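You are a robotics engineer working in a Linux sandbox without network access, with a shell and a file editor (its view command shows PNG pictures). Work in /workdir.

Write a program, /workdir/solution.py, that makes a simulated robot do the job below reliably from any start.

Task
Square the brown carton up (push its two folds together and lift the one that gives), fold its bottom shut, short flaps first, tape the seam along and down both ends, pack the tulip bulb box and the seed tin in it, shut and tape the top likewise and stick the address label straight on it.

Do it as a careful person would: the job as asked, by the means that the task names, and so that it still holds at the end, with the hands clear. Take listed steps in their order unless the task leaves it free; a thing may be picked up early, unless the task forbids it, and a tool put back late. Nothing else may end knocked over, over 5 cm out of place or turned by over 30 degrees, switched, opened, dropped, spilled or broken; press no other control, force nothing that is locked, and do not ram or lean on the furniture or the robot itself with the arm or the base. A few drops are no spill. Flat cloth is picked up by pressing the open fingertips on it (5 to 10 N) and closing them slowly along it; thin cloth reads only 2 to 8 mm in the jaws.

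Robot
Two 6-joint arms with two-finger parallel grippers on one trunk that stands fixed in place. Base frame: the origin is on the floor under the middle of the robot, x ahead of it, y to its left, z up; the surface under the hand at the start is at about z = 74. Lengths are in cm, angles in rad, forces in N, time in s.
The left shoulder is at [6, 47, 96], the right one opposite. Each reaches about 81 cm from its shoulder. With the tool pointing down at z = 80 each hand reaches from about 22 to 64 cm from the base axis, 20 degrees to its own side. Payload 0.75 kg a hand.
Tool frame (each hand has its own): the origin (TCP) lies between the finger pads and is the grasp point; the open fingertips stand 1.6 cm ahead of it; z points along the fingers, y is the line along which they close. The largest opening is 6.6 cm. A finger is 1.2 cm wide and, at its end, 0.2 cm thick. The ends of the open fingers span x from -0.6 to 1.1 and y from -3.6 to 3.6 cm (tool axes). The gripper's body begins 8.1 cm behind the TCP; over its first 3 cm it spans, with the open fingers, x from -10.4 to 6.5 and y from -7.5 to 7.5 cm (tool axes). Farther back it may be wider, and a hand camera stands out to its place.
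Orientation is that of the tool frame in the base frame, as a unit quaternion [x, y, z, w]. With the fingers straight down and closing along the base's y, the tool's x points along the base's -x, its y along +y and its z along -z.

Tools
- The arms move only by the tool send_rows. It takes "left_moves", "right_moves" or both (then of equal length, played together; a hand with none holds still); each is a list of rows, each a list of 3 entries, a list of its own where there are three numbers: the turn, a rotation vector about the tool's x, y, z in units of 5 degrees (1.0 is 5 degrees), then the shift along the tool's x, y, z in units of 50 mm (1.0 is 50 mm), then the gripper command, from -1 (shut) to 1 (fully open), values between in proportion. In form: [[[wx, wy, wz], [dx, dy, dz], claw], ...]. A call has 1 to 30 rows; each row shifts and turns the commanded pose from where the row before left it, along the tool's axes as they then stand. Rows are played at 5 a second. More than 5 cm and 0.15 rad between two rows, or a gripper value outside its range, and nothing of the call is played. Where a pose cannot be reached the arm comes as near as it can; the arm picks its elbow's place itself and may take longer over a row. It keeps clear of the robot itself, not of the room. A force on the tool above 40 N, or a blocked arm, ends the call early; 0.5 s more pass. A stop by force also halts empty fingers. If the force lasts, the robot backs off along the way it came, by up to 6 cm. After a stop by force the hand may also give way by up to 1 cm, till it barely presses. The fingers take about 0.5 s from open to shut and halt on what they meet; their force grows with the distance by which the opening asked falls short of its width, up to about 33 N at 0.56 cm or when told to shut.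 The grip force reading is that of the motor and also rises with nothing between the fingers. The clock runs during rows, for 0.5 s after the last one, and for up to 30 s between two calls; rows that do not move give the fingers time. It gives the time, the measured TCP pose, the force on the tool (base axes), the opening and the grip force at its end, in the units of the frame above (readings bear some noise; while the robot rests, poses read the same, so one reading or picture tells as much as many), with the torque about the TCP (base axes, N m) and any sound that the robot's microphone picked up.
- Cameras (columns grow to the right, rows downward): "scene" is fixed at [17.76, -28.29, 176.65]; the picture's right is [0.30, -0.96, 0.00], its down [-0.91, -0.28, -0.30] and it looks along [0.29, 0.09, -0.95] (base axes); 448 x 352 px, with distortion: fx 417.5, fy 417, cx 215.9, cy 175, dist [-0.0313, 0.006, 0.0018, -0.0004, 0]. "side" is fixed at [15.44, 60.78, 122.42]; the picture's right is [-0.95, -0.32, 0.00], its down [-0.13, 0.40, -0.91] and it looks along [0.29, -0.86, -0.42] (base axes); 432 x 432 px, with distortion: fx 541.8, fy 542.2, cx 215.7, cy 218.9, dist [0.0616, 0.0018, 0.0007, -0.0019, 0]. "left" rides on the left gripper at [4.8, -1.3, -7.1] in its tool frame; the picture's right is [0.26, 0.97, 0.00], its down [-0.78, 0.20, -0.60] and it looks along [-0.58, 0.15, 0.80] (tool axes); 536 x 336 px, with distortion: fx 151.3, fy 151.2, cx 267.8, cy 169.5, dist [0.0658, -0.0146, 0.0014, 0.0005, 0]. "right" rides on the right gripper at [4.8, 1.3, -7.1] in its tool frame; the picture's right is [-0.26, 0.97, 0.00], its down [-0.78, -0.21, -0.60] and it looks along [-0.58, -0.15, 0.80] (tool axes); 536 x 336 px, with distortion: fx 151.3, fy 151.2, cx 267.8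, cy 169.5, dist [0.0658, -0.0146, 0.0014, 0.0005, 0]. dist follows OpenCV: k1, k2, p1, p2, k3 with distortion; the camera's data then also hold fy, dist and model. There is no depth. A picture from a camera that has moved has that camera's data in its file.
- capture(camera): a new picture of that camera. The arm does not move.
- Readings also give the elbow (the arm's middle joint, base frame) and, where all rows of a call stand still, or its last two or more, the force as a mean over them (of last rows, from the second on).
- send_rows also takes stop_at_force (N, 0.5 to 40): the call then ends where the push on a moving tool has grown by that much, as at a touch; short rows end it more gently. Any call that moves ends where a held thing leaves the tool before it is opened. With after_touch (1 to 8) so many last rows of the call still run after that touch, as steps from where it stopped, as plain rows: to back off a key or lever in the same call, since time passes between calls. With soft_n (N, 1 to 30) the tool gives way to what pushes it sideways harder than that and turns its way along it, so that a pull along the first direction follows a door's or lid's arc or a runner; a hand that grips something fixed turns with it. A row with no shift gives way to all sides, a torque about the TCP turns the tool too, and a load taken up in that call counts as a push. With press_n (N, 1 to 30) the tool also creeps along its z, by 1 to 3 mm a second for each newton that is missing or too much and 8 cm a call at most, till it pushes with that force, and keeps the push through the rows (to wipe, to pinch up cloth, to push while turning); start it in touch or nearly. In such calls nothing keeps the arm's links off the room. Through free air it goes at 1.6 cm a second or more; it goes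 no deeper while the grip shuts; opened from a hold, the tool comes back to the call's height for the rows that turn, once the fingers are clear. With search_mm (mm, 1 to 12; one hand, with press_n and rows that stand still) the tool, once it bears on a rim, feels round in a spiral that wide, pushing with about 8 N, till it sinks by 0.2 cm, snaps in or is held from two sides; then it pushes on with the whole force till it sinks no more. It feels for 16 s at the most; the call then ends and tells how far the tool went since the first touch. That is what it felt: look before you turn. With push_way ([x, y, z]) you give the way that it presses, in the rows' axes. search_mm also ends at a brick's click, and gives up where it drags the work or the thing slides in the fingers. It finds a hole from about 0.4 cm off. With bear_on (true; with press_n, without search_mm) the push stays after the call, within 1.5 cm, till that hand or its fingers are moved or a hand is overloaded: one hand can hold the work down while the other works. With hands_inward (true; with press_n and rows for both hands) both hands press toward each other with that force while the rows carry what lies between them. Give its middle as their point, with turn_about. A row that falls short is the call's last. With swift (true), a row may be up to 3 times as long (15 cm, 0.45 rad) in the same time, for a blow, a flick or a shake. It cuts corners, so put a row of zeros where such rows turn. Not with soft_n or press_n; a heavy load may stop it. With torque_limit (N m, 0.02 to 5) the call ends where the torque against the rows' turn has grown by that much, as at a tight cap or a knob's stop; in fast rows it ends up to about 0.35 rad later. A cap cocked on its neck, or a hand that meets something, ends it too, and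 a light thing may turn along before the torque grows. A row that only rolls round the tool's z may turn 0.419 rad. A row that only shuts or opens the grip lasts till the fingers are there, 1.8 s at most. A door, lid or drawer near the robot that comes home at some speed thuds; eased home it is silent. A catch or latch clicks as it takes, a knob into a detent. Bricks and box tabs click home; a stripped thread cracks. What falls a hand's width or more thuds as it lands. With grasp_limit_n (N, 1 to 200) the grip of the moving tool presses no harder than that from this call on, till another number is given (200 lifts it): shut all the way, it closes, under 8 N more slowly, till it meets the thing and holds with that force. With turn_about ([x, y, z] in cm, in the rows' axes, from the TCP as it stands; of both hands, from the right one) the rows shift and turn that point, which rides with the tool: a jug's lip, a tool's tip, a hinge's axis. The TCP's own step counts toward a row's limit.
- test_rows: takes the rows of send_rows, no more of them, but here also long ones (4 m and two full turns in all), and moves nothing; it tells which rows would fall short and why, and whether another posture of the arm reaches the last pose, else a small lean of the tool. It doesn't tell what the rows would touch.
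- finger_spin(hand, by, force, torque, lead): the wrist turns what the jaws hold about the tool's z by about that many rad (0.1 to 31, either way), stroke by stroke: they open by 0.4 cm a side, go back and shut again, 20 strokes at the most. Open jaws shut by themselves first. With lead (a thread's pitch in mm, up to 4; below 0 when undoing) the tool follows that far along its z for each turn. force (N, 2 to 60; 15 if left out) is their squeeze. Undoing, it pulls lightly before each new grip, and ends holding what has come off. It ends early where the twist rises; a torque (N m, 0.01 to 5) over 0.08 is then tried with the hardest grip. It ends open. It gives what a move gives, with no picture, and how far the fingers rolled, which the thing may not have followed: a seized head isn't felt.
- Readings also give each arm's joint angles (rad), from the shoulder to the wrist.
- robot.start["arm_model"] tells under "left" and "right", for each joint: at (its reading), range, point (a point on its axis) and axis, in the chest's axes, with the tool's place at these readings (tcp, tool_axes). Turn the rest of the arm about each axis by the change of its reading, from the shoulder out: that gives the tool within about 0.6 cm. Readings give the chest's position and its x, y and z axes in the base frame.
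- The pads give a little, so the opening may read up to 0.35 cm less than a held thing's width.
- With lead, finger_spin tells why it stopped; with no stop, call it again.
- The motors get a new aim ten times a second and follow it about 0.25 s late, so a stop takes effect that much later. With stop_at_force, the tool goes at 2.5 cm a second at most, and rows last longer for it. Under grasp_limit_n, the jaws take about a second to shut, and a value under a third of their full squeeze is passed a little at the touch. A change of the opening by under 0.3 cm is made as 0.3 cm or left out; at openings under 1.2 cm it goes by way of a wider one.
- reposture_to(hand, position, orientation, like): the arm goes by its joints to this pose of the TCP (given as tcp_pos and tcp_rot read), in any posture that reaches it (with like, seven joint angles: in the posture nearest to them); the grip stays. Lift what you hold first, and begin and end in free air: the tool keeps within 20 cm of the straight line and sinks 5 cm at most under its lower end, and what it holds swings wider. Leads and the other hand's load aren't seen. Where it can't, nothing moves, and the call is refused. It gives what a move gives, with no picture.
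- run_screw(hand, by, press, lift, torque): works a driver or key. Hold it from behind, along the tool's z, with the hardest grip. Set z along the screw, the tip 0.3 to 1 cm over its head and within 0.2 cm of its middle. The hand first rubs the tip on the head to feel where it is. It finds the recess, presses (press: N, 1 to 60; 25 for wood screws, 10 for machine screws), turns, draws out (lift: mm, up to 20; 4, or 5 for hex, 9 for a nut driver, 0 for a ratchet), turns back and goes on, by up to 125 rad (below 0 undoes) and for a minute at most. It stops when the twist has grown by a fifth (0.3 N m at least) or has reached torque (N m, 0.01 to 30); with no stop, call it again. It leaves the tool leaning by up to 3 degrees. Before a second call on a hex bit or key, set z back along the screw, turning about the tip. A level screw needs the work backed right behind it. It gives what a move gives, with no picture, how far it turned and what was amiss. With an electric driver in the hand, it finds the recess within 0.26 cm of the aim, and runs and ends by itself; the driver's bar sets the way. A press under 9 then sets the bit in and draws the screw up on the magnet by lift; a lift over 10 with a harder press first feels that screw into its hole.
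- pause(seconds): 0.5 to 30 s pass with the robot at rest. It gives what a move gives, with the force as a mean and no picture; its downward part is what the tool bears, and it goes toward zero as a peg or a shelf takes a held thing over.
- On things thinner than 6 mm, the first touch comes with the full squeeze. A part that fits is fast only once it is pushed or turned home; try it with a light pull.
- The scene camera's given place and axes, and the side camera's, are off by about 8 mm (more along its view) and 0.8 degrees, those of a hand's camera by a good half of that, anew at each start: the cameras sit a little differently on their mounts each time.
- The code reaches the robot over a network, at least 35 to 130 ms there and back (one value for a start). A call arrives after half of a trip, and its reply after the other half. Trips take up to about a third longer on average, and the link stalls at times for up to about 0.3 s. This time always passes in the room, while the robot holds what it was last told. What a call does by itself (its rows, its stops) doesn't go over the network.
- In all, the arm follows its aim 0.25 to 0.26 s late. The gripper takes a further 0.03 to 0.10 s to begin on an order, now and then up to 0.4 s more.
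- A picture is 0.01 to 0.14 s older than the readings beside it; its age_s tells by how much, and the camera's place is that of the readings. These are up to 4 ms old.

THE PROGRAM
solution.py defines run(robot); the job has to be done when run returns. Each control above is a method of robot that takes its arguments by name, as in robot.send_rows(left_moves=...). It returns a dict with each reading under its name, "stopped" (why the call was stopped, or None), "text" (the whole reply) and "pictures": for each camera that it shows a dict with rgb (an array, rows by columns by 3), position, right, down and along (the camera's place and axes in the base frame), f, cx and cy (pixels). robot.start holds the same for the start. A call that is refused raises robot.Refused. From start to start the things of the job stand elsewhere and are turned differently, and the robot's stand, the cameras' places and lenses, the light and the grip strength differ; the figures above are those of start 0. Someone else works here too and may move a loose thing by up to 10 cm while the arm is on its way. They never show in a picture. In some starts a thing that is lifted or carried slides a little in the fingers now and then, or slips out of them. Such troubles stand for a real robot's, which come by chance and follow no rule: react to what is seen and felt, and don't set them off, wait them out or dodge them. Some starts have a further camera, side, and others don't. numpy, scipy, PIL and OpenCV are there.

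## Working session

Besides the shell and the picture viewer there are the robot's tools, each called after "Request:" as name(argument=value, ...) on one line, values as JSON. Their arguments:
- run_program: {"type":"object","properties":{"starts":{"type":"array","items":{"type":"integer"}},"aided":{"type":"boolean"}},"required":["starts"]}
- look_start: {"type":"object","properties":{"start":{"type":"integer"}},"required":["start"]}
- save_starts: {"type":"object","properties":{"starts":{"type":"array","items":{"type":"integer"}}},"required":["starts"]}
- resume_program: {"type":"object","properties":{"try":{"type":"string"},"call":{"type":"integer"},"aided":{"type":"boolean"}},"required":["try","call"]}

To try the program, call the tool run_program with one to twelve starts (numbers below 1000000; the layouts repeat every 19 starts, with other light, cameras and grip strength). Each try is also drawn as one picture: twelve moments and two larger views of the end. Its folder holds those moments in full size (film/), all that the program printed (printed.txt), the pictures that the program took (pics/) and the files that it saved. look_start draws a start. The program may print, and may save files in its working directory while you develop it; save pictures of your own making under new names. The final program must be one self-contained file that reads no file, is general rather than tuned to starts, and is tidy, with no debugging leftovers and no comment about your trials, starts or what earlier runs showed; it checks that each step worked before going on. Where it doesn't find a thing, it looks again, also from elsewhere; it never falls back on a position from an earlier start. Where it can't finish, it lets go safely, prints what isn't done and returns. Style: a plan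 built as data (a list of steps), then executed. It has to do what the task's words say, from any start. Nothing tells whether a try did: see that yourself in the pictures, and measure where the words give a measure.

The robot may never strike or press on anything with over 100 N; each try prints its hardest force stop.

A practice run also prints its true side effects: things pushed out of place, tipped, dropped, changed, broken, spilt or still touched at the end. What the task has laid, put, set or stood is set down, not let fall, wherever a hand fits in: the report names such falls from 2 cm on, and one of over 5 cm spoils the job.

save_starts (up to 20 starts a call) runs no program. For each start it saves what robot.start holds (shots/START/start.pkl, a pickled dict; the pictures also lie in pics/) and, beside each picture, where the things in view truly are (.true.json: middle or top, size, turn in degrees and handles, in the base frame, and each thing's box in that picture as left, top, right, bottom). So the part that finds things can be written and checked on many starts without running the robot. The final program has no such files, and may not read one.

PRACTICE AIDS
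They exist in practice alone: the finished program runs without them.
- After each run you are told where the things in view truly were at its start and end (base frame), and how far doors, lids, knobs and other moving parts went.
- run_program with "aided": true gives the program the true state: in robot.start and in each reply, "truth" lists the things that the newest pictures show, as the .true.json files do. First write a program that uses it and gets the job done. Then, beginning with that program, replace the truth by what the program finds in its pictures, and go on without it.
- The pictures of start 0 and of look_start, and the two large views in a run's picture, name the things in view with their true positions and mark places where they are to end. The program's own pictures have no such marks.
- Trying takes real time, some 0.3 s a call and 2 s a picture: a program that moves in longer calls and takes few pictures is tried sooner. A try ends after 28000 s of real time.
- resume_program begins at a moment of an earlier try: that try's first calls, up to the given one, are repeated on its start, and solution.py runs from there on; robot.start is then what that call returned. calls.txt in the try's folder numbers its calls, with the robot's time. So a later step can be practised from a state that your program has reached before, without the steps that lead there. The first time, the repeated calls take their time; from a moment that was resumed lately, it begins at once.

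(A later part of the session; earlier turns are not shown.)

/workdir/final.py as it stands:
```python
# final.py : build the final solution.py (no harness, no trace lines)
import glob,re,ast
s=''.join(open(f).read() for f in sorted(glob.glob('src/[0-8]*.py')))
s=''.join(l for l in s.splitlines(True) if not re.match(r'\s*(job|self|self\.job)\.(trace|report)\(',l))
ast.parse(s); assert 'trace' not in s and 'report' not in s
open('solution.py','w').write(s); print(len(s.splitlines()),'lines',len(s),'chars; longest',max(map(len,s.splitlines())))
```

View /workdir/v/a.png

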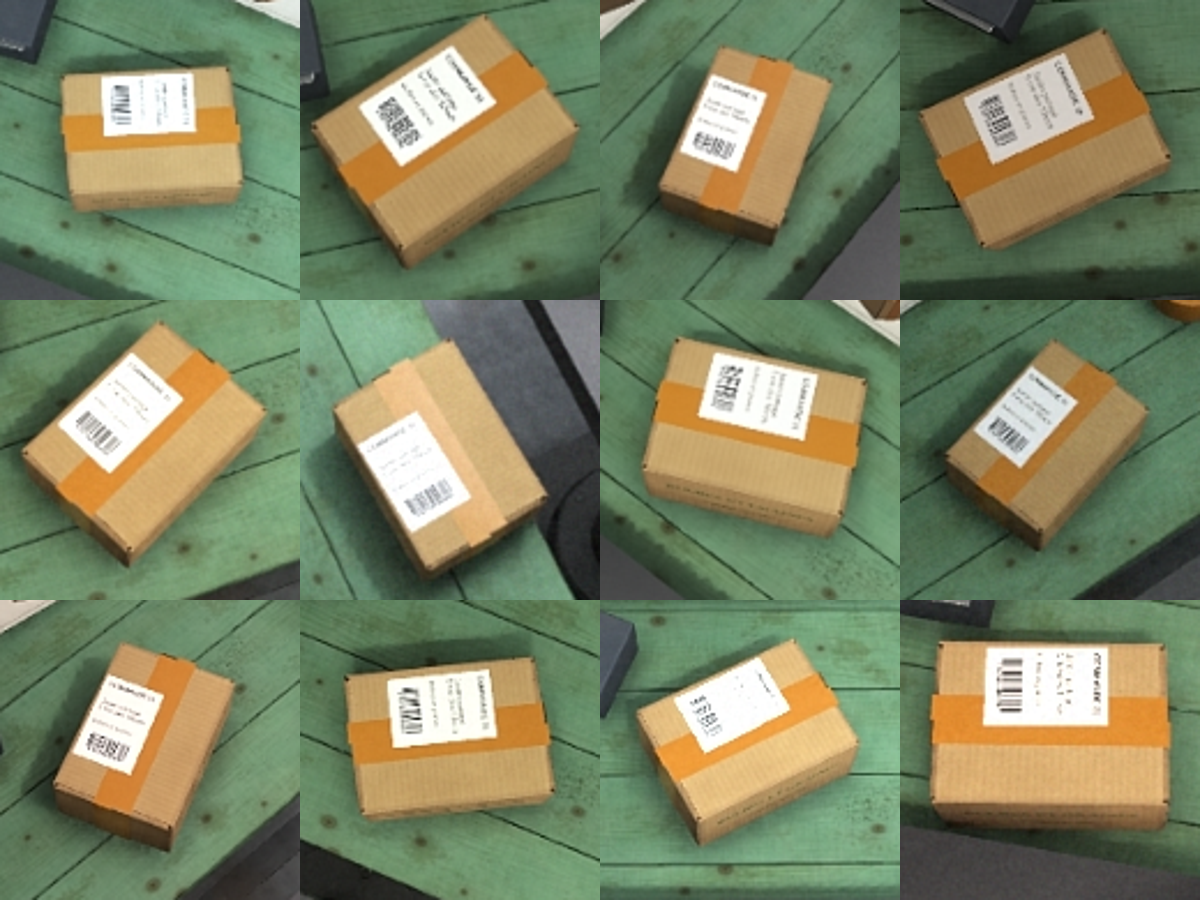

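```bash
cd /workdir && cat src/70_pack.py; sed -n 425,434p runs/151_start319/calls.txt | cut -c1-220
```

```text
# ---------------------------------------------------------------- turning over

def at_ends(axis, angle, off=0, steeper=0, lead=-10):
    """Both hands at the end walls, on the axis that the carton has been turned about by angle; the left one is ahead by lead."""
    return {hand: tip(axis.at(side * (LONG + CARD / 2 + off)),
                      turn(axis.way(1), roll) @ aim(axis.yaw + 90 + 90 * side, pitch * cos(roll), 180))
            for hand, side, pitch, roll in (("left", -1, 15 + steeper, angle + lead), ("right", 1, 20 + steeper / 2, angle))}


def turn_over(job):
    """Squeeze the end walls between the open fingertips, level with the centre of mass, and roll both hands."""
    rig, goal = job.rig, job.places["packing"]
    start, end = job.box.moved(z=-HIGH - 1.3), goal.moved(z=-HIGH + 1.3)
    high = [Place((*place.p[:2], 98), place.yaw) for place in (start, end)]
    turning = [(high[0].toward(high[1], angle / 180), angle, 0, 0) for angle in range(0, 181, 20)]
    stages = [(start.moved(z=14), 0, 4, 0), (start, 0, 2, 0), (start, 0, 0, 0), *turning,
              *[(end.moved(z=z), 180, off, steeper)
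                for z, off, steeper in ((6, 0, 0), (1.5, 0, 0), (0, 0, 0), (0, 2, 10), (18, 5, 10))]]

    def hands(way):
        return {hand: [at_ends(axis, way * angle, *more, 15 * way)[hand] for axis, angle, *more in stages] for hand in HANDS}

    def merit(paths):
        job.trace("az", [rig.arms[hand].posture(paths[hand])[0] for hand in HANDS], job.clearance(hand_points(paths["left"]), job.box), job.clearance(hand_points(paths["right"]), job.box))
        return min(*[rig.arms[hand].posture(paths[hand])[0] for hand in HANDS],
                   0.07 * job.clearance(hand_points(paths["left"]), job.box))

    def go(first, last, squeeze=17, lift=0.5, **options):
        axis = stages[first][0]
        rig.move(**{hand: paths[hand][first:last] for hand in HANDS}, **options,
                 push={"left": axis.way(squeeze, 0, lift), "right": axis.way(-squeeze, 0, lift)})
        expect(norm(tip_of(rig.left.pose) - tip_of(rig.right.pose)) > 2 * LONG - 2, "the carton slid out of the hands")

    paths = max(map(hands, (1, -1)), key=merit)
    rig.left.grip = rig.right.grip = 1
    rig.fly(**paths)
    go(1, 2, 0, 0)
    rig.settle(*HANDS)
    go(2, 3, 0, 0, step=0.6)
    rig.press(rows=4, left=start.way(17), right=start.way(-17))
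    go(3, 4, step=2)
    job.trace("box")
    go(4, 7)
    go(7, 10)
    go(10, -4, step=2)
    job.trace("box")
    job.box, job.flaps = goal, OPEN
    overlap = STAND_FRONT + 0.8 - hand_points([rig.left.sent])[:, 0].min()  # the squeeze is commanded toward the stand
    paths["left"][-4:] = [shifted(pose, np.clip(overlap, 0, 1.5) * X) for pose in paths["left"][-4:]]
    job.trace("az", overlap)
    go(-4, -3, step=0.6)
    go(-3, -2, lift=0, step=0.4, hold=1)
    rig.press(rows=3, left=0 * Z, right=0 * Z)
    go(-2, None, 0, 0, step=2)
    rig.park()


def tow_carton(job, goal):
    """Take the carton along by its near flap; till its bottom is taped, a squeeze would fold it up."""
    rig, start = job.rig, job.box
    up = 4.5 if start.p[2] == ON_FLAPS else 2.8  # hanging free, it springs square
    stages = (0, 10), (0, 2), (0, up), (0.5, up), (1, up), (1, 1.9), (1, 10)
    path = best_way(rig.right, ([start.toward(goal, share).tool(0, -WIDE, z, 90, pitch, roll) for share, z in stages]
                                for pitch, roll in product((88, 75), (-90, 90))))
    rig.right.grip = 0.4
    rig.fly(right=path)
    rig.settle("right")
    rig.move(right=path[1], step=1.5)
    rig.jaws(rows=6, limit=200, right=-1)
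    rig.move(right=path[2:-1], step=1, swing=0.05, hold=1)
    job.trace("box")
    rig.jaws(right=0)
    rig.move(right=path[-1])
    rig.park()
    job.box = goal


def squeezing(*stages):
    """The ways of both hands through places of the carton, each with a height and a gap to the end walls."""
    return {hand: [at_ends(place.moved(z=1.3 - HIGH + up), 180, off, 18 * (place.p[2] < ON_FLAPS))[hand]
                   for place, up, off in stages]
            for hand in HANDS}


def shifting_ways(start, goal):
    return squeezing((start, 12, 3), (start, 0, 0), (goal, 0, 0), (goal, 12, 3))


def shift_carton(job, goal):
    """Squeeze the end walls and take the carton to a place, just clear of the table."""
    rig, start = job.rig, job.box
    weight = 1 + sum(item.weight for item, place in job.items.items() if place.p[2] > TABLE)
    rig.left.grip = rig.right.grip = 1
    rig.fly(**shifting_ways(start, goal))
    rig.move(**squeezing((start, 0, 2)))
    rig.settle(*HANDS, within=0.25)
    rig.move(step=0.8, **squeezing((start, 0, 0)))
    rig.press(rows=3, left=start.way(13), right=start.way(-13))
    for share, up in ((0, 1), (0.5, 1), (1, 1), (1, -0.1)):
        place = start.toward(goal, share)
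        rig.move(step=1.2 if up > 0 else 0.4, hold=1, **squeezing((place, up, 0)),
                 push={"left": place.way(13, 0, up * weight / 2), "right": place.way(-13, 0, up * weight / 2)})
    job.trace("box")
    rig.press(left=0 * Z, right=0 * Z)
    rig.move(**squeezing((goal, 0, 3), (goal, 12, 4)))
    rig.park()
    job.box = goal


# ---------------------------------------------------------------- carrying the tulip box and the tin

def best_way(arm, ways, onward=False, clear=lambda way: 9):
    """The first path that is clear and well off the joint limits, or else the best; onward: from where the arm is."""
    rated = []
    for way in ways:
        leeway = arm.leeway(arm.goal, [arm.target, *way]) if onward else arm.posture(way)[0]
        rated.append((min(leeway, 0.12 * (clear(way) - 1)), way))
        if rated[-1][0] > 0.12:
            break
    return max(rated, key=lambda r: r[0])[1]


def over_item(item, place, up=0, tilt=0, lean=0):
    """The TCP pose at the top of an item that tilts toward the shoulder; the fingers also lean along the item."""
    R = turn(np.cross(heading(azimuth(place.p - SHOULDER["left"])), Z), tilt)
    return Pose(place.at(z=up) + (item.height - 0.02 * lean) * R[:, 2], R @ aim(place.yaw, 90 - lean))


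def grasps(item, place):
    """The item's place, turned to each way in which the fingers can take it."""
    outward = azimuth(place.p - SHOULDER["left"])
    if item.oblong:
        return sorted((place, place.moved(yaw=180)), key=lambda turned: abs(wrap(turned.yaw - outward)))
    return [Place(place.p, outward + by) for by in (0, 45, -45, 90, -90, 135, -135)]


def carry(job, item, ways):
    """Take an item by its top along the best of ways(place): over it, at it, ..., just over its goal, at its goal."""
    rig, place = job.rig, job.items[item]
    path = best_way(rig.left, ways(place),
                    clear=lambda way: job.clearance(hand_points(way[:2] + way[-1:] * (not job.box)), item))
    job.trace("az", job.clearance(hand_points(path[:2]), item))
    rig.left.grip = 1
    rig.fly(left=path)
    rig.move(left=shifted(path[1], 4 * Z))
    rig.settle("left")
    job.confirm_item(item)
    rig.move(left=path[1], step=1)
    rig.jaws(rows=6, limit=15, left=-1)
    job.trace("item", item)
    if abs(rig.left.width - item.width) > 0.8:
        raise Trouble(f"the fingers missed the {item.name}")
    rig.move(left=path[2:-3], step=2.5, push={"left": item.weight * Z})
    rig.settle("left", within=0.25)
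    rig.move(left=path[-3], step=1.5)
    for by in ((0, 0), (0.7, 0), (0.3, 0.8), (0.3, -0.8), (-0.7, 0)):  # a little aside where it comes to bear too high
        above, down = (shifted(pose, job.places["packing"].way(*by)) for pose in path[-2:])
        rig.move(left=above, step=1.5)
        rig.settle("left", within=0.25)
        rig.move(left=down, step=0.7, hold=1)
        job.trace("item", item)
        if rig.left.pose.p[2] < down.p[2] + 1:
            break
    rig.left.push, rig.left.trim = 0 * Z, np.zeros(6)
    rig.jaws(left=grip_for(item.width + 0.9))
    rig.move(left=path[:-5:-1][1:], step=2)
    rig.park()


def move_item(job, item, goal):
    """Stand an item elsewhere on the table."""
    def ways(place):
        for lean, start, turned in product((0, 12, 22, 32, 42), grasps(item, place), (0, 180)):
            if lean == 0 or abs(wrap(start.yaw - azimuth(place.p - SHOULDER["left"]))) < 90:
                end = Place(goal.p, start.yaw + wrap(goal.yaw - start.yaw, 180) * item.oblong + turned)
                yield [over_item(item, at, up, lean=lean) for at, up in (
                    (start, 8), (start, -0.2), (start, 9.5), (start.toward(end, 0.5), 10),
                    (end, 9.5), (end, 6), (end, 1.5), (end, -0.2))]

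    carry(job, item, ways)
    job.items[item] = goal


def pack(job, item):
    """Stand an item in the carton, with the hand turned so that its rail passes between the flaps."""
    box, floor = job.box, -2 * HIGH + 1.5 * CARD
    spot, turned, tilt, lean = item.stowage

    def ways(place):
        for start, yaw in product(grasps(item, place), (turned, -turned)):
            t = 8.6 * sin(lean) * sin(yaw)
            inside = [over_item(item, box.moved(s, t, floor, yaw), *stage, lean) for s, *stage in (
                (-3.5, 19.5, 12 + lean / 2), (min(spot - 0.7, -2), 9, 7), (spot, 3.2, tilt), (spot, 0, tilt))]
            yield [over_item(item, start, *stage, lean) for stage in ((8, 0), (-0.2, 0), (8, 2), (19.5, 12))] + inside

    carry(job, item, ways)
    job.items[item] = box.moved(spot, 0, floor, turned)
425 694.7 s send_rows
426 696.7 s send_rows
427 698.1 s send_rows
428 699.1 s send_rows
429 700.0 s send_rows
430 701.1 s send_rows
431 702.8 s send_rows
432 703.6 s send_rows
433 704.8 s send_rows
434 706.2 s send_rows
```

```bash
cd /workdir && python3 final.py && cp solution.py /tmp/solution_152.py && rm -rf /tmp/src_152 && cp -r src /tmp/src_152; sed -n 1,30p solution.py; grep -niE "truth|open\(|pickle|debug|trial|start [0-9]|run [0-9]|todo" solution.py | head
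```

```text
2644 lines 123457 chars; longest 132
"""Pack a carton with two soft arms: square it, shut and tape it, fill it, label it.

Lengths are in cm, forces in N; angles are in degrees wherever a pose is written down.
"""
import re
from collections import namedtuple
from functools import cache, cached_property
from itertools import product

import cv2
import numpy as np
from scipy import ndimage
from scipy.optimize import least_squares
from scipy.spatial import ConvexHull
from scipy.spatial.transform import Rotation

# ---------------------------------------------------------------- geometry

X, Y, Z = np.eye(3)
rad, deg, norm = np.radians, np.degrees, np.linalg.norm
HANDS = ("left", "right")
TABLE = 74.0
STAND_FRONT, STAND_TOP = 17.8, 84.2  # of the robot's own stand, with the gap that the robot keeps from it
FINGERTIP = 1.6  # how far the fingertips stand ahead of the TCP

Pose = namedtuple("Pose", "p R")


class Trouble(Exception):
    """A step did not work."""
```

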